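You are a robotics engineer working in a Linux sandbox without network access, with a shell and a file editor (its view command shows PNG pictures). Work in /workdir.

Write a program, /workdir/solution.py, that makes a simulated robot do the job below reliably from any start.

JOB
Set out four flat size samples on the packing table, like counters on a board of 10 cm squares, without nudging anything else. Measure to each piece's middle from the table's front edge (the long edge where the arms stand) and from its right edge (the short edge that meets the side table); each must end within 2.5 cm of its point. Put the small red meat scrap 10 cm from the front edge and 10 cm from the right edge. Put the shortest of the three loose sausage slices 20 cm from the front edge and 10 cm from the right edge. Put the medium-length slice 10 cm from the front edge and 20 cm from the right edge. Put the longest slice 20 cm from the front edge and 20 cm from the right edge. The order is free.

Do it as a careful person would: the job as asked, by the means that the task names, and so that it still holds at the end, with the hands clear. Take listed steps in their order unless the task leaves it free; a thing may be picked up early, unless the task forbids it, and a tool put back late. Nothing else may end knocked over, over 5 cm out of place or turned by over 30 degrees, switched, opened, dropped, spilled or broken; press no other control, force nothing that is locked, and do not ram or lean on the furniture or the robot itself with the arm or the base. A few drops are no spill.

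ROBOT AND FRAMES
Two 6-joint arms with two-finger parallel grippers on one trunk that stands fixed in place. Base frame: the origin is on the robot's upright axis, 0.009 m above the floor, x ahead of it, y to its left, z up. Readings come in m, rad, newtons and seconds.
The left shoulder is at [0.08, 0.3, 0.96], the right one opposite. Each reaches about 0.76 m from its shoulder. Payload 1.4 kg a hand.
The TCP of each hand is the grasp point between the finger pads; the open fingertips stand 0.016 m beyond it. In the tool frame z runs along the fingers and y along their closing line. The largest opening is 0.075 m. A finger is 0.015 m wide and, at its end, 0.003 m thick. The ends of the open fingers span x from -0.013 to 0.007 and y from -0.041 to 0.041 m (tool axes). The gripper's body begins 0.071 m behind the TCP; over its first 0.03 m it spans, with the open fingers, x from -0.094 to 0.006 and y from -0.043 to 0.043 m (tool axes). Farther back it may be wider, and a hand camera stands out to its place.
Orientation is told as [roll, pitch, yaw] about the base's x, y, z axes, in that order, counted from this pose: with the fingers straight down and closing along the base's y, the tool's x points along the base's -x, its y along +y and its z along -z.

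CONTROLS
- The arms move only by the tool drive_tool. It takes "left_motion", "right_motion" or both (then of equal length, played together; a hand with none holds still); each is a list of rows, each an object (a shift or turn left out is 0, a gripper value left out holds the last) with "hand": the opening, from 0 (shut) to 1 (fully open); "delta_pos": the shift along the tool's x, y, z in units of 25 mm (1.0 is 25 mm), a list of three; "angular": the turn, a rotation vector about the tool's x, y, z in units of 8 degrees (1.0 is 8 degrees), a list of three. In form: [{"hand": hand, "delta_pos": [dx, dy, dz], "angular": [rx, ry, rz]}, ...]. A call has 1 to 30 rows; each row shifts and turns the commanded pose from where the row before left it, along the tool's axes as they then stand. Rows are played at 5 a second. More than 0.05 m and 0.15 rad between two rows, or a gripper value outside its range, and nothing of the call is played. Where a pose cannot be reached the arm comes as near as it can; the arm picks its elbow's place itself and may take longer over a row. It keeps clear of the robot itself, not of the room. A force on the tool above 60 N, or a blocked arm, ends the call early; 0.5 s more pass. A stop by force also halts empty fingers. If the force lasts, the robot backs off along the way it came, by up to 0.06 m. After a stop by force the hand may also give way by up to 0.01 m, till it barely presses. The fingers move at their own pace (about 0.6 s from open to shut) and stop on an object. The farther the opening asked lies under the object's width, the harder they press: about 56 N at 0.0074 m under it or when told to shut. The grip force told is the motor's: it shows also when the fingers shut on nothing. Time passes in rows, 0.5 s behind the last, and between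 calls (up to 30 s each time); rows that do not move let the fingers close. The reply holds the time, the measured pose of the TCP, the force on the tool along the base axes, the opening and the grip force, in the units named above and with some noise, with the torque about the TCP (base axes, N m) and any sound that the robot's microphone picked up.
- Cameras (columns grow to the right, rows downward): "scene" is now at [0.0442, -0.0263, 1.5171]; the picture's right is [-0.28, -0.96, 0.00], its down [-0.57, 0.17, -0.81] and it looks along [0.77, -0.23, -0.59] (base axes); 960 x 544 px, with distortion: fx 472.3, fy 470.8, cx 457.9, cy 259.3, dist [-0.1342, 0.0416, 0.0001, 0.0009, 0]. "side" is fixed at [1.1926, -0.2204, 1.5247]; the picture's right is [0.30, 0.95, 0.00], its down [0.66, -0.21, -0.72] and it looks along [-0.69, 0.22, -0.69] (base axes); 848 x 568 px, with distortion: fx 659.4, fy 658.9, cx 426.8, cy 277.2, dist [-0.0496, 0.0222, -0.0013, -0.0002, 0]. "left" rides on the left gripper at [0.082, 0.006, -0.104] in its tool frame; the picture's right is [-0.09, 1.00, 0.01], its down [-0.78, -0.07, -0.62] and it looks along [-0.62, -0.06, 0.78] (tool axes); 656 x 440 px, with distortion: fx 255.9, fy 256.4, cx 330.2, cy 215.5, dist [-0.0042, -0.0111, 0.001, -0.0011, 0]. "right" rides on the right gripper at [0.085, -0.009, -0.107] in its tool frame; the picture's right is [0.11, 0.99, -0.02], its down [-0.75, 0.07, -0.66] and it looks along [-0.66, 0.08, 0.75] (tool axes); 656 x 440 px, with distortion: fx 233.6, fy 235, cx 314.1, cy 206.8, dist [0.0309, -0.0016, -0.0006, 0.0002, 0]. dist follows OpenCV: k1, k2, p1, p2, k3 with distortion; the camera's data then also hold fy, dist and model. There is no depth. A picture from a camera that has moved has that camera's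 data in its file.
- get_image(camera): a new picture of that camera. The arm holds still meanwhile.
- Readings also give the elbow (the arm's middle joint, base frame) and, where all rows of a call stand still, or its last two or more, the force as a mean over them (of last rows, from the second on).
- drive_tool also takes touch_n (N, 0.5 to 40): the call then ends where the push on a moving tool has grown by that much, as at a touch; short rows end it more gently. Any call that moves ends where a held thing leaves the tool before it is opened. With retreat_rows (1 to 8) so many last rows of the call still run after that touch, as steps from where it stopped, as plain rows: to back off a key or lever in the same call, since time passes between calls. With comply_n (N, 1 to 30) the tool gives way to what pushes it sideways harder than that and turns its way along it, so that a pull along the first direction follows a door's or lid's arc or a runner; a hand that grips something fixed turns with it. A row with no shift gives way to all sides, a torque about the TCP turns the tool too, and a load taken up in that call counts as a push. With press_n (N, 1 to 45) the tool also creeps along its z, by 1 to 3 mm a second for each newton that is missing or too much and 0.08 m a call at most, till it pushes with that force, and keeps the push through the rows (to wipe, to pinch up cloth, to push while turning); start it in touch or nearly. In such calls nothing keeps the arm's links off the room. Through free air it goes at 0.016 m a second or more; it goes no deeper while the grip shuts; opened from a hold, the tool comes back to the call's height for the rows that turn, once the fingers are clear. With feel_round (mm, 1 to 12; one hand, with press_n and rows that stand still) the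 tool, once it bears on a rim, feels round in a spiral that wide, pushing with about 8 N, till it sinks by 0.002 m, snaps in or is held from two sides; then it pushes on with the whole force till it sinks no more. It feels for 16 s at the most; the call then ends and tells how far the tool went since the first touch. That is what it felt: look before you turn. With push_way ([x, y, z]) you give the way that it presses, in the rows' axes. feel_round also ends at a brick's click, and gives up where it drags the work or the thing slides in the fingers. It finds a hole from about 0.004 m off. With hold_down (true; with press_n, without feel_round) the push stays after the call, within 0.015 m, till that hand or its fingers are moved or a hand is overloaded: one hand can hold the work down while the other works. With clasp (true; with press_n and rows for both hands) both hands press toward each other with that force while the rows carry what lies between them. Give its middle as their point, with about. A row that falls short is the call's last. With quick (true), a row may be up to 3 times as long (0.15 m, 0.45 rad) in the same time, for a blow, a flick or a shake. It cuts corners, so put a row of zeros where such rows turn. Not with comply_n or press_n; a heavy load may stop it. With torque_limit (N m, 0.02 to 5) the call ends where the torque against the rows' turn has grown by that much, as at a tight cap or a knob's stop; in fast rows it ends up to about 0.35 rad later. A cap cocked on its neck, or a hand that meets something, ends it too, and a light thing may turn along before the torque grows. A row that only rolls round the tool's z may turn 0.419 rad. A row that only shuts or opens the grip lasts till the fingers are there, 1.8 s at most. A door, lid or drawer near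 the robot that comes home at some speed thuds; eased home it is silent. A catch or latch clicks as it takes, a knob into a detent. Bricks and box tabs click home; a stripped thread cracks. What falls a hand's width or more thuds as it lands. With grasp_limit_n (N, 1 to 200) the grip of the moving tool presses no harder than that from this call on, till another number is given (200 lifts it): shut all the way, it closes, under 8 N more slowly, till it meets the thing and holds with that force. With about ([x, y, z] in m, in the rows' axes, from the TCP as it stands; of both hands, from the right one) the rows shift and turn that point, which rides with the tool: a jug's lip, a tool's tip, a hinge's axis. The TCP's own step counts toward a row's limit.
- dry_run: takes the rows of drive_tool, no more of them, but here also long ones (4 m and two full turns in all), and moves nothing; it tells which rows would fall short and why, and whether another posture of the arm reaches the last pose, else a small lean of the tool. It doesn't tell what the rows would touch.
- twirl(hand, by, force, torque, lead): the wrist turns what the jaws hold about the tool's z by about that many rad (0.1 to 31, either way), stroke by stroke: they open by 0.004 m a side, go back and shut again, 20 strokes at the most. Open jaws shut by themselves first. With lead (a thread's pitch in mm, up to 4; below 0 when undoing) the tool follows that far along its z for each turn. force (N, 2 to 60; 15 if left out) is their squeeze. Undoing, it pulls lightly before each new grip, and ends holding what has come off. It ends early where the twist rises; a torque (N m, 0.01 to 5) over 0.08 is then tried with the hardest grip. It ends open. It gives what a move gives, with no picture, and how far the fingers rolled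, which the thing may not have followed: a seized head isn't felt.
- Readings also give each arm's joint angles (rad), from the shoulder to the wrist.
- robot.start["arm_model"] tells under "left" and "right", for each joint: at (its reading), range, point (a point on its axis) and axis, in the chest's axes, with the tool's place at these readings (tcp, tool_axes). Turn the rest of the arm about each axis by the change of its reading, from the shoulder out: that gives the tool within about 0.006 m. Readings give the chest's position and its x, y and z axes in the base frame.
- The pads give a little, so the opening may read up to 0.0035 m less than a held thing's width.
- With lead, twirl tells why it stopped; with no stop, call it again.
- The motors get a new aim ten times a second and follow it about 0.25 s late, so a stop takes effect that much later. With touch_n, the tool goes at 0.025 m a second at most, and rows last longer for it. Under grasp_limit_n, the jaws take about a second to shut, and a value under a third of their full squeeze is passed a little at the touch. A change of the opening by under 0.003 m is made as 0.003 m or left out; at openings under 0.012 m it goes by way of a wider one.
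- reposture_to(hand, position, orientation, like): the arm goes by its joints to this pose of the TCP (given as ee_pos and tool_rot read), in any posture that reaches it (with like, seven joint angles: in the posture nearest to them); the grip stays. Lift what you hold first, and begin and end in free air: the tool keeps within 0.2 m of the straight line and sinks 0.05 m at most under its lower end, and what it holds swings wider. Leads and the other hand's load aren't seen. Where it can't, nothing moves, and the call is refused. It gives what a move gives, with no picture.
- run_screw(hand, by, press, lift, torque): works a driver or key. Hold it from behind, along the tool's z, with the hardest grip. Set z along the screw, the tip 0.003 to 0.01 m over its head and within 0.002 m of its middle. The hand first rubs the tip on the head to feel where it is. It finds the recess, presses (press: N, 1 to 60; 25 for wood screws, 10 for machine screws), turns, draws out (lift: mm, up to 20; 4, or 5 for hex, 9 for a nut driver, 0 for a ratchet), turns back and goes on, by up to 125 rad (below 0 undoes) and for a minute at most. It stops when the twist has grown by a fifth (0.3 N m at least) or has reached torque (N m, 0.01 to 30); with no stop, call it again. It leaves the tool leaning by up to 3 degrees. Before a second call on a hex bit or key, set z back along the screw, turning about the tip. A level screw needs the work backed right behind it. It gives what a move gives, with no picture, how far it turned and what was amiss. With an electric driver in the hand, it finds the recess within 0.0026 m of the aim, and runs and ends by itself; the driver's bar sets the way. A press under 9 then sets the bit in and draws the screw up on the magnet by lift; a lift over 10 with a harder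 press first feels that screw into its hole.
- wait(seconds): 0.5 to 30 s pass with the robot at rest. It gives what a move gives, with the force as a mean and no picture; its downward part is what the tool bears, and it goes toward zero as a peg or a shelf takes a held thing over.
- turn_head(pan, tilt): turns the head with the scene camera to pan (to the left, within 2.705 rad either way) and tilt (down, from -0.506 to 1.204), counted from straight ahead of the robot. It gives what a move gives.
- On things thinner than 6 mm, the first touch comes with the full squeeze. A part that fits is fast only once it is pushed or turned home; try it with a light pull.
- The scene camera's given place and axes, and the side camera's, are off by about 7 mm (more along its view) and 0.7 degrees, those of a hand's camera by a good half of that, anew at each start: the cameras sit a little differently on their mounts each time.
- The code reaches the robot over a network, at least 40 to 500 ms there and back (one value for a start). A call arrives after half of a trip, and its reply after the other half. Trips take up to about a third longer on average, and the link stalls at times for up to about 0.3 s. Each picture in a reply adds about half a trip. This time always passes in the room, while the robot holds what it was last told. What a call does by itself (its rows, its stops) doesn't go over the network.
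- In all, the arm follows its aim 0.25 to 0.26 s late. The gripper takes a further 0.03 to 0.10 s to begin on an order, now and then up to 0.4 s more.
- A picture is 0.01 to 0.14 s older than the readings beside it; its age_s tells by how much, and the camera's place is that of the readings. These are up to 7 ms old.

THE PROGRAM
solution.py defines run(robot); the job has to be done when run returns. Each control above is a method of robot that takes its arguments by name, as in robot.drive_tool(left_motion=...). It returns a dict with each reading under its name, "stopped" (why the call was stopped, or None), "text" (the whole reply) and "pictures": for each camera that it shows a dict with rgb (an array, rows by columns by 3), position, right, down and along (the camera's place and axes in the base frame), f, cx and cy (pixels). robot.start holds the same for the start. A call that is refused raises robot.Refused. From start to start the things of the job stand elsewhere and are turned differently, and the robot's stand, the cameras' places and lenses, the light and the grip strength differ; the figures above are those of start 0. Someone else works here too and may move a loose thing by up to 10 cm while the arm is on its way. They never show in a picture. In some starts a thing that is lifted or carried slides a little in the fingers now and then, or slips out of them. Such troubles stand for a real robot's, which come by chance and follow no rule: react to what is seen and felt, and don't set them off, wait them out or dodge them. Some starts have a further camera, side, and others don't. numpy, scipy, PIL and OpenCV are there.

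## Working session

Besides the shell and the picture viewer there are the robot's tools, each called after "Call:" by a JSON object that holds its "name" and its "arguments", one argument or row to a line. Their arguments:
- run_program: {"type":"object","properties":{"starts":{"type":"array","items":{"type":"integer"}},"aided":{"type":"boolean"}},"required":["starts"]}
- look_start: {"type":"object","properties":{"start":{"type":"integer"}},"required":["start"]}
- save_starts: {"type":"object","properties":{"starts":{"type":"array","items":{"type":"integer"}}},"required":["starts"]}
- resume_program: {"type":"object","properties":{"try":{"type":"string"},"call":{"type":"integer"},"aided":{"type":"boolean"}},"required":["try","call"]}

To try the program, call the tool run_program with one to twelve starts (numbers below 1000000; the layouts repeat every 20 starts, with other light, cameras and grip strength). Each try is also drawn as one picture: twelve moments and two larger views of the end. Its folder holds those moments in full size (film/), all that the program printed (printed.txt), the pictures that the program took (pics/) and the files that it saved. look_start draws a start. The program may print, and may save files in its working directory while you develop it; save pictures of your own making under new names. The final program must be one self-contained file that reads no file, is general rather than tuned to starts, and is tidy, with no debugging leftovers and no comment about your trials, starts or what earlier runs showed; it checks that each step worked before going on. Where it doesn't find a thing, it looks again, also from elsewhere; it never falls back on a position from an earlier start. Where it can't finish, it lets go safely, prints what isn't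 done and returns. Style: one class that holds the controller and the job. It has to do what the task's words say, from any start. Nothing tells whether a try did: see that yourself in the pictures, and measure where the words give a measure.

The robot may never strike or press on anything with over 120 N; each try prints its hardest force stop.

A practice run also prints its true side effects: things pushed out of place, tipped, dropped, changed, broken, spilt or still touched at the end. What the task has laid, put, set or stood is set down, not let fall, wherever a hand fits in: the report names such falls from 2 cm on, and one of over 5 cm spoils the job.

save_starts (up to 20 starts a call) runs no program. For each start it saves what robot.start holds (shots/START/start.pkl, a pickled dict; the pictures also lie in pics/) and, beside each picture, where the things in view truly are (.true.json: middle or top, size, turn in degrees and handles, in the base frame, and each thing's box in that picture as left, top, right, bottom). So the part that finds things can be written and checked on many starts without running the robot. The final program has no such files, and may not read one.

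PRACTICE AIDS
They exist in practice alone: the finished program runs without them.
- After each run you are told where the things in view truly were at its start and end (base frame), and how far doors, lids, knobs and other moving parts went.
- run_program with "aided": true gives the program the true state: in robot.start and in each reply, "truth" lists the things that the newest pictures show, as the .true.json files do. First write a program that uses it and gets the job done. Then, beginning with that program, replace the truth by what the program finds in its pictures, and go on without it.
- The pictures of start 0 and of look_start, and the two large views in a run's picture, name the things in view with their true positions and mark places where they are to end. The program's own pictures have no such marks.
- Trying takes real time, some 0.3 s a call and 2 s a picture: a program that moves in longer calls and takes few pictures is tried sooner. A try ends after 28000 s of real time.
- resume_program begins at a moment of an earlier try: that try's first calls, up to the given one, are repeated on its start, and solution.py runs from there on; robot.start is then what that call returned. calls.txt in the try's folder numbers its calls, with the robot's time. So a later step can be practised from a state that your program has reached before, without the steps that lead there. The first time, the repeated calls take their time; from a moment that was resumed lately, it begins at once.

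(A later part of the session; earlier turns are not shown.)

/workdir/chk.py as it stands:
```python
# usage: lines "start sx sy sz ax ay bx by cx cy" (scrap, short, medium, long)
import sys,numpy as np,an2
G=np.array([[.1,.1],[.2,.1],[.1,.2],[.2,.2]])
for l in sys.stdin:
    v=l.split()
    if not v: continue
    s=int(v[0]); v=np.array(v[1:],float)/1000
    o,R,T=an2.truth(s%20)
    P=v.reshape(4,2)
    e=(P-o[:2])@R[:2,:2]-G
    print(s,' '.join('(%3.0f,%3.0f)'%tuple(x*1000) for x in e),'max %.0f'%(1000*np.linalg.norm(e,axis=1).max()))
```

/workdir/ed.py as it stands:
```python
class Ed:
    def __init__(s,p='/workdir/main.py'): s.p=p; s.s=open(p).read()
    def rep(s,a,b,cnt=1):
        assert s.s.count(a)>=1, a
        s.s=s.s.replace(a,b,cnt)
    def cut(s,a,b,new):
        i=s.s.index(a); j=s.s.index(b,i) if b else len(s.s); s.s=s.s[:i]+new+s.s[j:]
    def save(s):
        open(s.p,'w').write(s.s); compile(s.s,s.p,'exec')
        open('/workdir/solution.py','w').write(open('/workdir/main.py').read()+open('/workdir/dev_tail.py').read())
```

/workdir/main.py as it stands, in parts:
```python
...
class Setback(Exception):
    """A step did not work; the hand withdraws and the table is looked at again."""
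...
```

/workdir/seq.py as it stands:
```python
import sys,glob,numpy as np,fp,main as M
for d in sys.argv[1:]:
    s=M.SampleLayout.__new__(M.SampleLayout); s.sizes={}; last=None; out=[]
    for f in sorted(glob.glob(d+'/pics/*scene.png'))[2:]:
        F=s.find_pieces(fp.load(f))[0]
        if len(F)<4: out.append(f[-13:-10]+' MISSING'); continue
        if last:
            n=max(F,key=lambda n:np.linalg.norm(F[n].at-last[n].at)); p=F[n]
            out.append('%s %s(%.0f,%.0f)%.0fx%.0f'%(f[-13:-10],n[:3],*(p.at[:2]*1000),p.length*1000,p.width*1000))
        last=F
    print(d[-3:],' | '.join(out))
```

Call:
{"name": "run_program", "arguments": {
  "starts": [100,101,102,103,104,105,106,107,108,109]
}}

```text
start 100: the program ran to its end; ended at 257 s after 181 calls; force stops 0; side effects: none; picture: runs/036_start100/film.png
truly, at the start (base frame, m): sausage scrap middle [0.599, -0.213, 0.844], turned 113.0 degrees; packing table top [0.823, 0.59, 0.841], turned -90.0 degrees; loose sausage slice middle [0.675, -0.329, 0.844]; loose sausage slice middle [0.677, -0.22, 0.845]; loose sausage slice middle [0.656, -0.109, 0.846]; slice of the part-filled pouch middle [0.497, -0.069, 0.853]; slice of the part-filled pouch middle [0.504, -0.061, 0.846]; part-filled pouch middle [0.516, -0.026, 0.853]; slice of the part-filled pouch middle [0.523, -0.054, 0.853]; slice of the part-filled pouch middle [0.525, -0.035, 0.846]; slice of the part-filled pouch middle [0.542, -0.033, 0.853]; slice of the part-filled pouch middle [0.548, -0.013, 0.846]; slice of the part-filled pouch middle [0.56, -0.009, 0.853]
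truly, at the end (base frame, m): sausage scrap middle [0.503, -0.3, 0.844], turned 123.0 degrees; packing table top [0.823, 0.59, 0.841], turned -90.0 degrees; loose sausage slice middle [0.608, -0.313, 0.844]; loose sausage slice middle [0.496, -0.206, 0.845]; loose sausage slice middle [0.61, -0.2, 0.846]; top pouch of the fan middle [0.596, 0.494, 0.844]; lower pouch of the fan middle [0.599, 0.491, 0.842]; lower pouch of the fan middle [0.61, 0.484, 0.843]; lower pouch of the fan middle [0.613, 0.476, 0.843]; lower pouch of the fan middle [0.614, 0.475, 0.842]
truly, parts that move: kitchen scale tare button slides from 0 (shut) to 2 (open) mm: -0 at the start, -0 to -0 on the way, -0 at the end
The meat scrap lies 0.2 cm from its point.
The medium slice lies 0.8 cm from its point.
The shortest slice lies 1.2 cm from its point.
The longest slice lies 0.9 cm from its point.

start 101: the program ran to its end; ended at 191 s after 142 calls; force stops 0; side effects: none; picture: runs/036_start101/film.png
truly, at the start (base frame, m): sausage scrap middle [0.479, -0.159, 0.852], turned 69.0 degrees; packing table top [0.729, 0.62, 0.85], turned -84.0 degrees; loose sausage slice middle [0.678, -0.309, 0.853]; loose sausage slice middle [0.669, -0.2, 0.854]; loose sausage slice middle [0.637, -0.092, 0.854]; slice of the part-filled pouch middle [0.474, -0.069, 0.861]; slice of the part-filled pouch middle [0.48, -0.061, 0.854]; part-filled pouch middle [0.488, -0.024, 0.861]; slice of the part-filled pouch middle [0.499, -0.051, 0.861]; slice of the part-filled pouch middle [0.498, -0.033, 0.854]; slice of the part-filled pouch middle [0.515, -0.028, 0.861]; slice of the part-filled pouch middle [0.519, -0.008, 0.854]; slice of the part-filled pouch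 middle [0.53, -0.003, 0.861]
truly, at the end (base frame, m): sausage scrap middle [0.502, -0.302, 0.852], turned 52.0 degrees; packing table top [0.729, 0.62, 0.85], turned -84.0 degrees; loose sausage slice middle [0.603, -0.296, 0.853]; loose sausage slice middle [0.49, -0.206, 0.854]; loose sausage slice middle [0.59, -0.195, 0.854]; top pouch of the fan middle [0.513, 0.501, 0.852]; lower pouch of the fan middle [0.517, 0.498, 0.85]; lower pouch of the fan middle [0.528, 0.493, 0.851]; lower pouch of the fan middle [0.532, 0.485, 0.852]; lower pouch of the fan middle [0.533, 0.484, 0.851]
truly, parts that move: kitchen scale tare button slides from 0 (shut) to 2 (open) mm: -0 at the start, -0 to -0 on the way, -0 at the end
The meat scrap lies 0.1 cm from its point.
The medium slice lies 0.5 cm from its point.
The shortest slice lies 0.4 cm from its point.
The longest slice lies 0.3 cm from its point.

start 102: the program ran to its end; ended at 235 s after 145 calls; force stops 0; side effects: none; picture: runs/036_start102/film.png
truly, at the start (base frame, m): sausage scrap middle [0.548, -0.32, 0.861], turned -20.0 degrees; packing table top [0.754, 0.579, 0.858], turned -91.0 degrees; loose sausage slice middle [0.595, -0.338, 0.861]; loose sausage slice middle [0.598, -0.228, 0.862]; loose sausage slice middle [0.579, -0.118, 0.863]; lower pouch of the fan middle [0.543, 0.468, 0.86]; lower pouch of the fan middle [0.543, 0.467, 0.859]; lower pouch of the fan middle [0.529, 0.483, 0.859]; top pouch of the fan middle [0.526, 0.486, 0.861]; lower pouch of the fan middle [0.54, 0.476, 0.86]; slice of the part-filled pouch middle [0.484, -0.017, 0.87]; slice of the part-filled pouch middle [0.472, -0.02, 0.862]; part-filled pouch middle [0.439,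 -0.033, 0.869]; slice of the part-filled pouch middle [0.466, -0.039, 0.87]; slice of the part-filled pouch middle [0.449, -0.042, 0.862]; slice of the part-filled pouch middle [0.447, -0.061, 0.87]
truly, at the end (base frame, m): sausage scrap middle [0.418, -0.31, 0.861], turned -19.0 degrees; packing table top [0.754, 0.579, 0.858], turned -91.0 degrees; loose sausage slice middle [0.521, -0.311, 0.861]; loose sausage slice middle [0.418, -0.211, 0.862]; loose sausage slice middle [0.518, -0.209, 0.863]; top pouch of the fan middle [0.526, 0.486, 0.861]; lower pouch of the fan middle [0.529, 0.483, 0.859]; lower pouch of the fan middle [0.54, 0.476, 0.86]; lower pouch of the fan middle [0.543, 0.468, 0.86]; lower pouch of the fan middle [0.543, 0.467, 0.859]
truly, parts that move: kitchen scale tare button slides from 0 (shut) to 2 (open) mm: -0 at the start, -0 to -0 on the way, -0 at the end
The meat scrap lies 0.2 cm from its point.
The medium slice lies 0.6 cm from its point.
The shortest slice lies 0.0 cm from its point.
The longest slice lies 0.3 cm from its point.

start 103: the program ran to its end; ended at 189 s after 139 calls; force stops 0; side effects: none; picture: runs/036_start103/film.png
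truly, at the start (base frame, m): sausage scrap middle [0.521, -0.437, 0.856], turned -147.0 degrees; packing table top [0.704, 0.557, 0.853], turned -84.0 degrees; loose sausage slice middle [0.667, -0.373, 0.856]; loose sausage slice middle [0.656, -0.264, 0.857]; loose sausage slice middle [0.622, -0.157, 0.858]; top pouch of the fan middle [0.49, 0.435, 0.856]; lower pouch of the fan middle [0.493, 0.432, 0.854]; lower pouch of the fan middle [0.509, 0.419, 0.855]; lower pouch of the fan middle [0.505, 0.427, 0.855]; lower pouch of the fan middle [0.51, 0.418, 0.854]; sealed sausage pack middle [0.636, 0.545, 0.868], turned 19.0 degrees
truly, at the end (base frame, m): sausage scrap middle [0.49, -0.373, 0.856], turned -145.0 degrees; packing table top [0.704, 0.557, 0.853], turned -84.0 degrees; loose sausage slice middle [0.598, -0.363, 0.856]; loose sausage slice middle [0.487, -0.276, 0.857]; loose sausage slice middle [0.583, -0.257, 0.858]; top pouch of the fan middle [0.49, 0.435, 0.856]; lower pouch of the fan middle [0.493, 0.432, 0.854]; lower pouch of the fan middle [0.505, 0.427, 0.855]; lower pouch of the fan middle [0.509, 0.419, 0.855]; lower pouch of the fan middle [0.51, 0.418, 0.854]; sealed sausage pack middle [0.565, 0.7, 0.868], turned -167.0 degrees
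truly, parts that move: kitchen scale tare button slides from 0 (shut) to 2 (open) mm: -0 at the start, -0 to -0 on the way, -0 at the end
The meat scrap lies 0.6 cm from its point.
The medium slice lies 1.1 cm from its point.
The shortest slice lies 1.0 cm from its point.
The longest slice lies 0.5 cm from its point.

start 104: the program ran to its end; ended at 207 s after 141 calls; force stops 0; side effects: none; picture: runs/036_start104/film.png
truly, at the start (base frame, m): sausage scrap middle [0.46, -0.363, 0.856], turned 34.0 degrees; packing table top [0.714, 0.636, 0.854], turned -84.0 degrees; loose sausage slice middle [0.667, -0.293, 0.857]; loose sausage slice middle [0.657, -0.184, 0.858]; loose sausage slice middle [0.624, -0.076, 0.858]; top pouch of the fan middle [0.499, 0.517, 0.856]; lower pouch of the fan middle [0.502, 0.514, 0.854]; lower pouch of the fan middle [0.518, 0.501, 0.856]; lower pouch of the fan middle [0.519, 0.5, 0.855]; lower pouch of the fan middle [0.514, 0.509, 0.855]; part-filled pouch middle [0.476, -0.009, 0.865]; slice of the part-filled pouch middle [0.518, 0.013, 0.865]; slice of the part-filled pouch middle [0.506, 0.008, 0.858]; slice of the part-filled pouch middle [0.486, -0.017, 0.858]; slice of the part-filled pouch middle [0.503, -0.012, 0.866]; slice of the part-filled pouch middle [0.486, -0.036, 0.866]
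truly, at the end (base frame, m): sausage scrap middle [0.49, -0.288, 0.857], turned 21.0 degrees; packing table top [0.714, 0.636, 0.854], turned -84.0 degrees; loose sausage slice middle [0.589, -0.28, 0.857]; loose sausage slice middle [0.474, -0.19, 0.858]; loose sausage slice middle [0.573, -0.176, 0.858]; top pouch of the fan middle [0.499, 0.517, 0.856]; lower pouch of the fan middle [0.502, 0.514, 0.854]; lower pouch of the fan middle [0.514, 0.509, 0.855]; lower pouch of the fan middle [0.518, 0.501, 0.856]; lower pouch of the fan middle [0.519, 0.5, 0.855]
truly, parts that move: kitchen scale tare button slides from 0 (shut) to 2 (open) mm: -0 at the start, -0 to -0 on the way, -0 at the end
The meat scrap lies 0.3 cm from its point.
The medium slice lies 0.6 cm from its point.
The shortest slice lies 0.4 cm from its point.
The longest slice lies 0.3 cm from its point.

start 105: the program ran to its end; ended at 195 s after 134 calls; force stops 0; side effects: none; picture: runs/036_start105/film.png
truly, at the start (base frame, m): sausage scrap middle [0.551, -0.242, 0.852], turned 171.0 degrees; packing table top [0.746, 0.547, 0.85], turned -90.0 degrees; loose sausage slice middle [0.612, -0.374, 0.853]; loose sausage slice middle [0.612, -0.265, 0.853]; loose sausage slice middle [0.59, -0.155, 0.854]; slice of the part-filled pouch middle [0.43, -0.116, 0.861]; slice of the part-filled pouch middle [0.437, -0.109, 0.854]; slice of the part-filled pouch middle [0.456, -0.101, 0.861]; part-filled pouch middle [0.448, -0.073, 0.861]; slice of the part-filled pouch middle [0.457, -0.083, 0.854]; slice of the part-filled pouch middle [0.475, -0.08, 0.861]; top pouch of the fan middle [0.52, 0.448, 0.852]; lower pouch of the fan middle [0.523, 0.445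, 0.85]; lower pouch of the fan middle [0.537, 0.43, 0.852]; lower pouch of the fan middle [0.538, 0.429, 0.85]; lower pouch of the fan middle [0.534, 0.438, 0.851]
truly, at the end (base frame, m): sausage scrap middle [0.433, -0.347, 0.852], turned 172.0 degrees; packing table top [0.746, 0.547, 0.85], turned -90.0 degrees; loose sausage slice middle [0.535, -0.35, 0.853]; loose sausage slice middle [0.435, -0.248, 0.854]; loose sausage slice middle [0.531, -0.249, 0.854]; top pouch of the fan middle [0.52, 0.448, 0.852]; lower pouch of the fan middle [0.523, 0.445, 0.85]; lower pouch of the fan middle [0.534, 0.438, 0.851]; lower pouch of the fan middle [0.537, 0.43, 0.852]; lower pouch of the fan middle [0.538, 0.429, 0.85]
truly, parts that move: kitchen scale tare button slides from 0 (shut) to 2 (open) mm: -0 at the start, -0 to -0 on the way, -0 at the end
The meat scrap lies 0.6 cm from its point.
The medium slice lies 0.3 cm from its point.
The shortest slice lies 0.3 cm from its point.
The longest slice lies 0.4 cm from its point.

start 106: the program ran to its end; ended at 368 s after 208 calls; force stops 0; side effects: none; picture: runs/036_start106/film.png
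truly, at the start (base frame, m): sausage scrap middle [0.586, -0.361, 0.844], turned 68.0 degrees; packing table top [0.739, 0.612, 0.841], turned -85.0 degrees; loose sausage slice middle [0.677, -0.317, 0.844]; loose sausage slice middle [0.668, -0.208, 0.845]; loose sausage slice middle [0.638, -0.1, 0.846]; part-filled pouch middle [0.49, -0.03, 0.852]; slice of the part-filled pouch middle [0.475, -0.074, 0.853]; slice of the part-filled pouch middle [0.482, -0.066, 0.845]; slice of the part-filled pouch middle [0.5, -0.038, 0.845]; slice of the part-filled pouch middle [0.5, -0.057, 0.853]; slice of the part-filled pouch middle [0.517, -0.034, 0.853]; slice of the part-filled pouch middle [0.521, -0.013, 0.845]; slice of the part-filled pouch middle [0.533, -0.009, 0.853]
truly, at the end (base frame, m): sausage scrap middle [0.494, -0.311, 0.844], turned 20.0 degrees; packing table top [0.739, 0.612, 0.841], turned -85.0 degrees; loose sausage slice middle [0.6, -0.301, 0.844]; loose sausage slice middle [0.491, -0.212, 0.845]; loose sausage slice middle [0.591, -0.201, 0.846]; top pouch of the fan middle [0.522, 0.496, 0.844]; lower pouch of the fan middle [0.525, 0.493, 0.842]; lower pouch of the fan middle [0.537, 0.487, 0.843]; lower pouch of the fan middle [0.54, 0.479, 0.843]; lower pouch of the fan middle [0.541, 0.479, 0.842]
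truly, parts that move: kitchen scale tare button slides from 0 (shut) to 2 (open) mm: -0 at the start, -0 to -0 on the way, -0 at the end
Setback with the meat scrap: the fingers found no hold on it.
The meat scrap lies 0.6 cm from its point.
The medium slice lies 0.3 cm from its point.
The shortest slice lies 0.1 cm from its point.
The longest slice lies 0.3 cm from its point.

start 107: the program ran to its end; ended at 235 s after 139 calls; force stops 0; side effects: none; picture: runs/036_start107/film.png
truly, at the start (base frame, m): sausage scrap middle [0.355, -0.253, 0.855], turned 105.0 degrees; packing table top [0.695, 0.628, 0.852], turned -87.0 degrees; loose sausage slice middle [0.607, -0.299, 0.855]; loose sausage slice middle [0.602, -0.189, 0.856]; loose sausage slice middle [0.574, -0.081, 0.857]; slice of the part-filled pouch middle [0.413, -0.051, 0.863]; slice of the part-filled pouch middle [0.419, -0.043, 0.856]; slice of the part-filled pouch middle [0.438, -0.034, 0.864]; part-filled pouch middle [0.429, -0.007, 0.863]; slice of the part-filled pouch middle [0.439, -0.016, 0.856]; slice of the part-filled pouch middle [0.455, -0.012, 0.864]; lower pouch of the fan middle [0.493, 0.501, 0.854]; top pouch of the fan middle [0.475, 0.517, 0.855]; lower pouch of the fan middle [0.494, 0.5, 0.853]; lower pouch of the fan middle [0.478, 0.514, 0.852]; lower pouch of the fan middle [0.489, 0.508, 0.853]
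truly, at the end (base frame, m): sausage scrap middle [0.43, -0.284, 0.855], turned 101.0 degrees; packing table top [0.695, 0.628, 0.852], turned -87.0 degrees; loose sausage slice middle [0.528, -0.283, 0.855]; loose sausage slice middle [0.422, -0.194, 0.856]; loose sausage slice middle [0.522, -0.177, 0.857]; top pouch of the fan middle [0.475, 0.517, 0.855]; lower pouch of the fan middle [0.478, 0.514, 0.852]; lower pouch of the fan middle [0.489, 0.508, 0.853]; lower pouch of the fan middle [0.493, 0.501, 0.854]; lower pouch of the fan middle [0.494, 0.5, 0.853]
truly, parts that move: kitchen scale tare button slides from 0 (shut) to 2 (open) mm: -0 at the start, -0 to -0 on the way, -0 at the end
The meat scrap lies 0.2 cm from its point.
The medium slice lies 1.0 cm from its point.
The shortest slice lies 0.4 cm from its point.
The longest slice lies 0.2 cm from its point.

start 108: the program ran to its end; ended at 205 s after 139 calls; force stops 0; side effects: none; picture: runs/036_start108/film.png
truly, at the start (base frame, m): sausage scrap middle [0.467, -0.342, 0.853], turned -92.0 degrees; loose sausage slice middle [0.601, -0.291, 0.854]; loose sausage slice middle [0.598, -0.181, 0.854]; loose sausage slice middle [0.572, -0.072, 0.855]; lower pouch of the fan middle [0.503, 0.511, 0.853]; lower pouch of the fan middle [0.504, 0.51, 0.851]; top pouch of the fan middle [0.485, 0.528, 0.853]; lower pouch of the fan middle [0.488, 0.526, 0.851]; lower pouch of the fan middle [0.5, 0.519, 0.852]; part-filled pouch middle [0.428, 0.005, 0.862]; slice of the part-filled pouch middle [0.472, 0.024, 0.862]; slice of the part-filled pouch middle [0.46, 0.02, 0.855]; slice of the part-filled pouch middle [0.455, 0.0, 0.862]; slice of the part-filled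 pouch middle [0.438, -0.004, 0.855]; slice of the part-filled pouch middle [0.437, -0.022, 0.862]; slice of the part-filled pouch middle [0.418, -0.031, 0.855]
truly, at the end (base frame, m): sausage scrap middle [0.422, -0.274, 0.853], turned -88.0 degrees; packing table top [0.708, 0.634, 0.851], turned -88.0 degrees; loose sausage slice middle [0.523, -0.27, 0.854]; loose sausage slice middle [0.418, -0.172, 0.855]; loose sausage slice middle [0.517, -0.169, 0.855]; top pouch of the fan middle [0.485, 0.528, 0.853]; lower pouch of the fan middle [0.488, 0.526, 0.851]; lower pouch of the fan middle [0.5, 0.519, 0.852]; lower pouch of the fan middle [0.503, 0.511, 0.853]; lower pouch of the fan middle [0.504, 0.51, 0.851]
The meat scrap lies 0.4 cm from its point.
The medium slice lies 0.4 cm from its point.
The shortest slice lies 0.3 cm from its point.
The longest slice lies 0.3 cm from its point.

start 109: the program ran to its end; ended at 353 s after 204 calls; force stops 0; side effects: none; picture: runs/036_start109/film.png
truly, at the start (base frame, m): sausage scrap middle [0.512, -0.246, 0.859], turned 123.0 degrees; loose sausage slice middle [0.586, -0.31, 0.86]; loose sausage slice middle [0.599, -0.201, 0.861]; loose sausage slice middle [0.589, -0.09, 0.861]; part-filled pouch middle [0.457, 0.007, 0.868]; slice of the part-filled pouch middle [0.491, 0.017, 0.861]; slice of the part-filled pouch middle [0.503, 0.019, 0.868]; slice of the part-filled pouch middle [0.466, -0.003, 0.861]; slice of the part-filled pouch middle [0.483, -0.002, 0.868]; slice of the part-filled pouch middle [0.443, -0.027, 0.861]; slice of the part-filled pouch middle [0.435, -0.034, 0.868]; slice of the part-filled pouch middle [0.463, -0.021, 0.868]; top pouch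 of the fan middle [0.589, 0.517, 0.859]; lower pouch of the fan middle [0.604, 0.497, 0.859]; lower pouch of the fan middle [0.592, 0.513, 0.857]; lower pouch of the fan middle [0.605, 0.496, 0.858]
truly, at the end (base frame, m): sausage scrap middle [0.415, -0.264, 0.859], turned 128.0 degrees; packing table top [0.824, 0.589, 0.857], turned -96.0 degrees; loose sausage slice middle [0.511, -0.28, 0.86]; loose sausage slice middle [0.425, -0.166, 0.861]; loose sausage slice middle [0.518, -0.178, 0.861]; top pouch of the fan middle [0.589, 0.517, 0.859]; lower pouch of the fan middle [0.592, 0.513, 0.857]; lower pouch of the fan middle [0.602, 0.505, 0.858]; lower pouch of the fan middle [0.604, 0.497, 0.859]; lower pouch of the fan middle [0.605, 0.496, 0.858]
truly, parts that move: kitchen scale tare button slides from 0 (shut) to 2 (open) mm: -0 at the start, -0 to -0 on the way, -0 at the end
Setback with the meat scrap: the arm fell short.
Setback with the shortest slice: it is not between the fingers.
The meat scrap lies 0.3 cm from its point.
The medium slice lies 0.3 cm from its point.
The shortest slice lies 0.2 cm from its point.
The longest slice lies 0.3 cm from its point.
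```

```bash
cd /workdir && python chk.py <<'E'
100 503 -300 608 -313 496 -206 610 -200
101 502 -302 603 -296 490 -206 590 -195
102 418 -310 521 -311 418 -211 518 -209
103 490 -373 598 -363 487 -276 583 -257
104 490 -288 589 -280 474 -190 573 -176
105 433 -347 535 -350 435 -248 531 -249
106 494 -311 600 -301 491 -212 591 -201
107 430 -284 528 -283 422 -194 522 -177
108 422 -274 523 -270 418 -172 517 -169
109 415 -264 511 -280 425 -166 518 -178
E
python seq.py runs/036_start10[069]; ls runs/036_start109/pics/*.png | xargs -n1 basename | tr '\n' ' '| sed 's/.png//g; s/_right/r/g; s/_scene/S/g'; echo; sed -n 18,62p runs/036_start109/calls.txt | awk '{printf "%s:%s%s ",$1,$2,($4=="drive_tool"?"":"("$4")"); if(NF>4){$1=$2=$3=$4="";printf "[%s] ",substr($0,5,90)}}'
```

```text
100 (  4,  3) (  9, -9) ( -3, -3) ( 11,  4) max 13
101 (  2, -1) (  3, -5) ( -1, -5) ( -0, -3) max 6
102 ( -1, -0) (  2,  1) ( -3, -1) ( -3,  3) max 4
103 (  1, -5) (  9, -7) (  8, -8) (  6, -0) max 12
104 (  1, -1) (  0, -4) ( -5, -2) ( -5,  2) max 5
105 ( -2,  3) ( -0, -1) (  1,  2) ( -3,  0) max 4
106 ( -5, -3) (  1, -2) (  0, -4) (  1, -2) max 6
107 (  1,  0) ( -2, -4) ( -2, -9) ( -1,  2) max 10
108 ( -2, -1) ( -1, -1) ( -2,  1) ( -3,  0) max 3
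109 (  1,  4) ( -1, -2) (  1,  2) ( -5,  0) max 5
100 059 mea(102,102)14x9 | 099 med(107,187)87x30 | 138 med(94,194)88x30 | 174 sho(206,90)57x21 | 211 lon(209,200)109x37
106 059 mea(184,59)16x10 | 099 mea(94,97)17x9 | 137 med(95,188)87x31 | 172 med(99,197)90x30 | 207 sho(201,99)59x18 | 244 lon(203,199)111x37
109 064 mea(97,102)14x8 | 100 mea(100,103)14x8 | 138 med(99,203)89x33 | 168 sho(282,81)60x26 | 203 sho(198,99)61x23 | 239 lon(197,201)111x40
000_left 000r 000S 000_side 008S 011S 016r 020r 026r 034r 064S 069r 073r 081r 096r 100S 105r 108r 114r 121r 125r 134r 138S 142r 146r 152r 158r 168S 172r 176r 182r 188r 191r 200r 203S 207r 210r 216r 221r 226r 235r 239S 
18:32.8 19:34.8 20:36.1 21:37.5(wait) 22:38.0(get_image) 23:39.8 24:41.2 25:43.1 26:44.5 27:45.9(wait) 28:46.3(get_image) 29:47.8 30:49.7 31:52.2 32:54.1 33:56.9 34:58.4 35:59.5 36:60.9 37:63.6 38:65.4 39:66.8 40:68.7 41:70.5 42:72.3 43:73.5 44:74.8 45:76.2 46:78.1 47:80.0 48:81.4 49:84.6 50:87.8 51:88.2(get_image) 52:94.3 53:97.7 54:99.1(wait) 55:99.5(get_image) 56:102.3 57:103.7(wait) 58:104.1(get_image) 59:106.2 60:108.2 61:109.4 62:110.7 
```

```bash
cd /workdir && cat main.py dev_tail.py > solution.py && python - <<'E'
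import cv2,numpy as np
ims=[cv2.imread(f'runs/036_start109/pics/{n}_right.png')[90:330,170:490] for n in ('026','034','152','158')]
cv2.imwrite('/tmp/m.png',np.hstack(ims))
E
```

```text
(no output)
```

View /tmp/m.png

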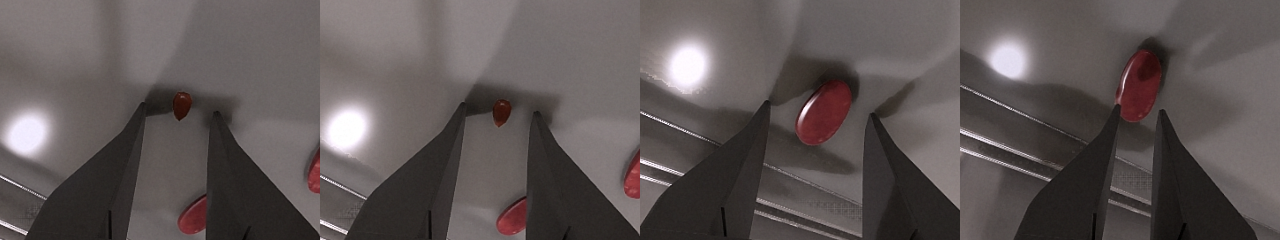

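Call:
{"name": "run_program", "arguments": {
  "starts": [109],
  "aided": true
}}

```text
start 109: the program ran to its end; ended at 248 s after 144 calls; force stops 0; side effects: none; picture: runs/037_start109/film.png
truly, at the start (base frame, m): sausage scrap middle [0.512, -0.246, 0.859], turned 123.0 degrees; loose sausage slice middle [0.586, -0.31, 0.86]; loose sausage slice middle [0.599, -0.201, 0.861]; loose sausage slice middle [0.589, -0.09, 0.861]; part-filled pouch middle [0.457, 0.007, 0.868]; slice of the part-filled pouch middle [0.491, 0.017, 0.861]; slice of the part-filled pouch middle [0.503, 0.019, 0.868]; slice of the part-filled pouch middle [0.466, -0.003, 0.861]; slice of the part-filled pouch middle [0.483, -0.002, 0.868]; slice of the part-filled pouch middle [0.443, -0.027, 0.861]; slice of the part-filled pouch middle [0.435, -0.034, 0.868]; slice of the part-filled pouch middle [0.463, -0.021, 0.868]; top pouch of the fan middle [0.589, 0.517, 0.859]; lower pouch of the fan middle [0.604, 0.497, 0.859]; lower pouch of the fan middle [0.592, 0.513, 0.857]; lower pouch of the fan middle [0.605, 0.496, 0.858]
truly, at the end (base frame, m): sausage scrap middle [0.415, -0.266, 0.859], turned 127.0 degrees; packing table top [0.824, 0.589, 0.857], turned -96.0 degrees; loose sausage slice middle [0.51, -0.28, 0.86]; loose sausage slice middle [0.424, -0.166, 0.861]; loose sausage slice middle [0.518, -0.178, 0.861]; top pouch of the fan middle [0.589, 0.517, 0.859]; lower pouch of the fan middle [0.592, 0.513, 0.857]; lower pouch of the fan middle [0.602, 0.505, 0.858]; lower pouch of the fan middle [0.604, 0.497, 0.859]; lower pouch of the fan middle [0.605, 0.496, 0.858]
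truly, parts that move: kitchen scale tare button slides from 0 (shut) to 2 (open) mm: -0 at the start, -0 to -0 on the way, -0 at the end
The meat scrap lies 0.2 cm from its point.
The medium slice lies 0.3 cm from its point.
The shortest slice lies 0.3 cm from its point.
The longest slice lies 0.4 cm from its point.
```

```bash
cd /workdir && cp main_v11.py solution.py; for f in runs/03[0357]*/drive.txt runs/02[5-9]*/drive.txt; do grep -a "left the tool\|out of reach" $f | sed "s|^|${f:5:13} |" | sed -E 's/\[[-0-9., ]+\] \[[-0-9., ]+\] \[[-0-9., ]+\]//' | cut -c1-125; done | head -24; grep -a "glide\|jaws" runs/037_start109/debug.txt | sed -n 5,22p | sed 's/  */ /g' | cut -c1-70
```

```text
030_start61/d 26 5 35.2  0.0093 1.9 ['stopped in row 4 (right hand): the held thing left the tool; the commanded pose is now 
030_start63/d 15 6 22.2  0.0609 0.0 ["right hand out of reach, approached as far as the arm can: row 1 (row 1: the arm can't 
030_start68/d 25 5 40.7  0.0086 6.4 ['stopped in row 3 (right hand): the held thing left the tool; the commanded pose is now 
033_start30/d 26 5 33.3  0.0083 5.1 ['stopped in row 4 (right hand): the held thing left the tool; the commanded pose is now 
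033_start30/d 60 6 75.5  0.001 12.8 ['stopped in row 3 (right hand): the held thing left the tool; the commanded pose is now 
033_start30/d 102 3 140.9  0.019 0.3 ['stopped in row 2 (right hand): the held thing left the tool; the commanded pose is now
033_start30/d 137 6 185.0  0.0 32.9 ['stopped in row 5 (right hand): the held thing left the tool; the commanded pose is now 
033_start30/d 201 6 267.7  0.0065 5.7 ['stopped in row 3 (right hand): the held thing left the tool; the commanded pose is no
035_start88/d 122 6 162.2  0.0291 0.8 ['stopped in row 6 (right hand): the held thing left the tool; the commanded pose is no
037_start109/ 33 5 57.7  0.0086 3.1 ['stopped in row 4 (right hand): the held thing left the tool; the commanded pose is now 
025_start44/d 25 5 32.4  0.0112 0.1 ['stopped in row 3 (right hand): the held thing left the tool; the commanded pose is now 
025_start46/d 33 4 51.4  0.0084 3.4 ['stopped in row 4 (right hand): the held thing left the tool; the commanded pose is now 
025_start46/d 35 1 53.7  0.0084 3.0 ['stopped in row 1 (right hand): the held thing left the tool; the commanded pose is now 
025_start47/d 50 5 81.8  0.0092 0.0 ['stopped in row 4 (right hand): the held thing left the tool; the commanded pose is now 
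025_start57/d 32 5 50.9  0.0086 5.2 ['stopped in row 4 (right hand): the held thing left the tool; the commanded pose is now 
026_start22/d 38 5 52.4  0.0088 4.4 ['stopped in row 4 (right hand): the held thing left the tool; the commanded pose is now 
026_start23/d 349 3 600.0  0.0084 2.2 ['stopped in row 3 (right hand): the held thing left the tool; the commanded pose is no
026_start23/d 350 1 601.2  0.0084 2.5 ['stopped in row 1 (right hand): the held thing left the tool; the commanded pose is no
026_start29/d 34 5 48.3  0.0115 0.1 ['stopped in row 5 (right hand): the held thing left the tool; the commanded pose is now 
026_start32/d 42 5 57.8  0.0084 4.9 ['stopped in row 5 (left hand): the held thing left the tool; the commanded pose is now t
026_start32/d 171 3 237.6  0.031 0.0 ['stopped in row 3 (left hand): the held thing left the tool; the commanded pose is now 
026_start37/d 44 5 72.4  0.0068 5.2 ['stopped in row 4 (right hand): the held thing left the tool; the commanded pose is now 
027_start12/d 26 5 38.4  0.0087 5.5 ['stopped in row 5 (left hand): the held thing left the tool; the commanded pose is now t
027_start12/d 308 5 425.5  0.0114 0.2 ['stopped in row 4 (left hand): the held thing left the tool; the commanded pose is now
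 40.2 #23 glide tip [197.4 132.8 18.8] w 34.9 f 0.0 tilt 6 roll 0.3
 41.4 #24 glide tip [192.6 133.8 18. ] w 34.9 f 0.1 tilt 6 roll -0.7
 43.3 #25 glide tip [195.4 135.3 0.9] w 34.9 f 0.0 tilt 6 roll 0.2
 44.6 #26 glide tip [195.4 135.6 0.4] w 34.9 f 0.2 tilt 6 roll 0.4
 47.9 #29 glide tip [195.4 134. -0.1] w 35.2 f 0.2 tilt 6 roll 0.3
 49.8 #30 jaws tip [193.4 132.6 -0.3] w 18.2 f 2.0 tilt 6 roll -0.2
 52.3 #31 jaws tip [193. 132.6 -0.4] w 7.4 f 26.9 tilt 6 roll -0.2
 55.4 #32 jaws tip [194.7 134.8 -0.3] w 9.0 f 1.3 tilt 6 roll 0.4
 59.2 #34 jaws tip [195.1 134.9 0.5] w 7.7 f 4.9 tilt 6 roll 0.5
 60.3 #35 glide tip [193. 136.3 3.8] w 7.7 f 5.1 tilt 6 roll -0.0
 61.7 #36 glide tip [192. 135.5 12. ] w 7.7 f 5.4 tilt 6 roll -0.3
 64.4 #37 glide tip [ 99.7 100.8 16.2] w 7.7 f 5.1 tilt 6 roll -0.0
 66.2 #38 glide tip [ 99.3 101.2 -0.5] w 7.7 f 5.4 tilt 6 roll -0.1
 67.3 #39 glide tip [ 99.3 101.1 -0.9] w 8.0 f 5.3 tilt 6 roll -0.2
 68.7 #40 glide tip [ 99.3 101.1 -1. ] w 8.0 f 5.5 tilt 6 roll -0.2
 71.0 #41 jaws tip [103.3 104.8 0.1] w 21.8 f 0.1 tilt 6 roll 1.3
 73.0 #42 glide tip [103.9 104.8 29.8] w 21.8 f 0.0 tilt 6 roll 0.1
 74.3 #43 glide tip [104.3 103.7 75.3] w 21.8 f 0.2 tilt 6 roll 0.2
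```

```bash
cd /workdir && python - <<'E'
from ed import Ed
e=Ed()
e.rep('''        self.arms[hand].attitude = tool
        for _ in range(3):''','''        self.arms[hand].attitude = tool
        for _ in range(6):''')
e.rep('raise Setback("the arm fell short")','raise Setback("a move was cut short again and again")',2)
e.save()
E
cp main.py main_v12.py; cp main.py solution.py; python -c "import solution"; diff main_v11.py solution.py; grep -c "^class" solution.py
```

```text
1119c1119
<         for _ in range(3):
---
>         for _ in range(6):
1124c1124
<         raise Setback("the arm fell short")
---
>         raise Setback("a move was cut short again and again")
1164c1164
<         raise Setback("the arm fell short")
---
>         raise Setback("a move was cut short again and again")
2
```

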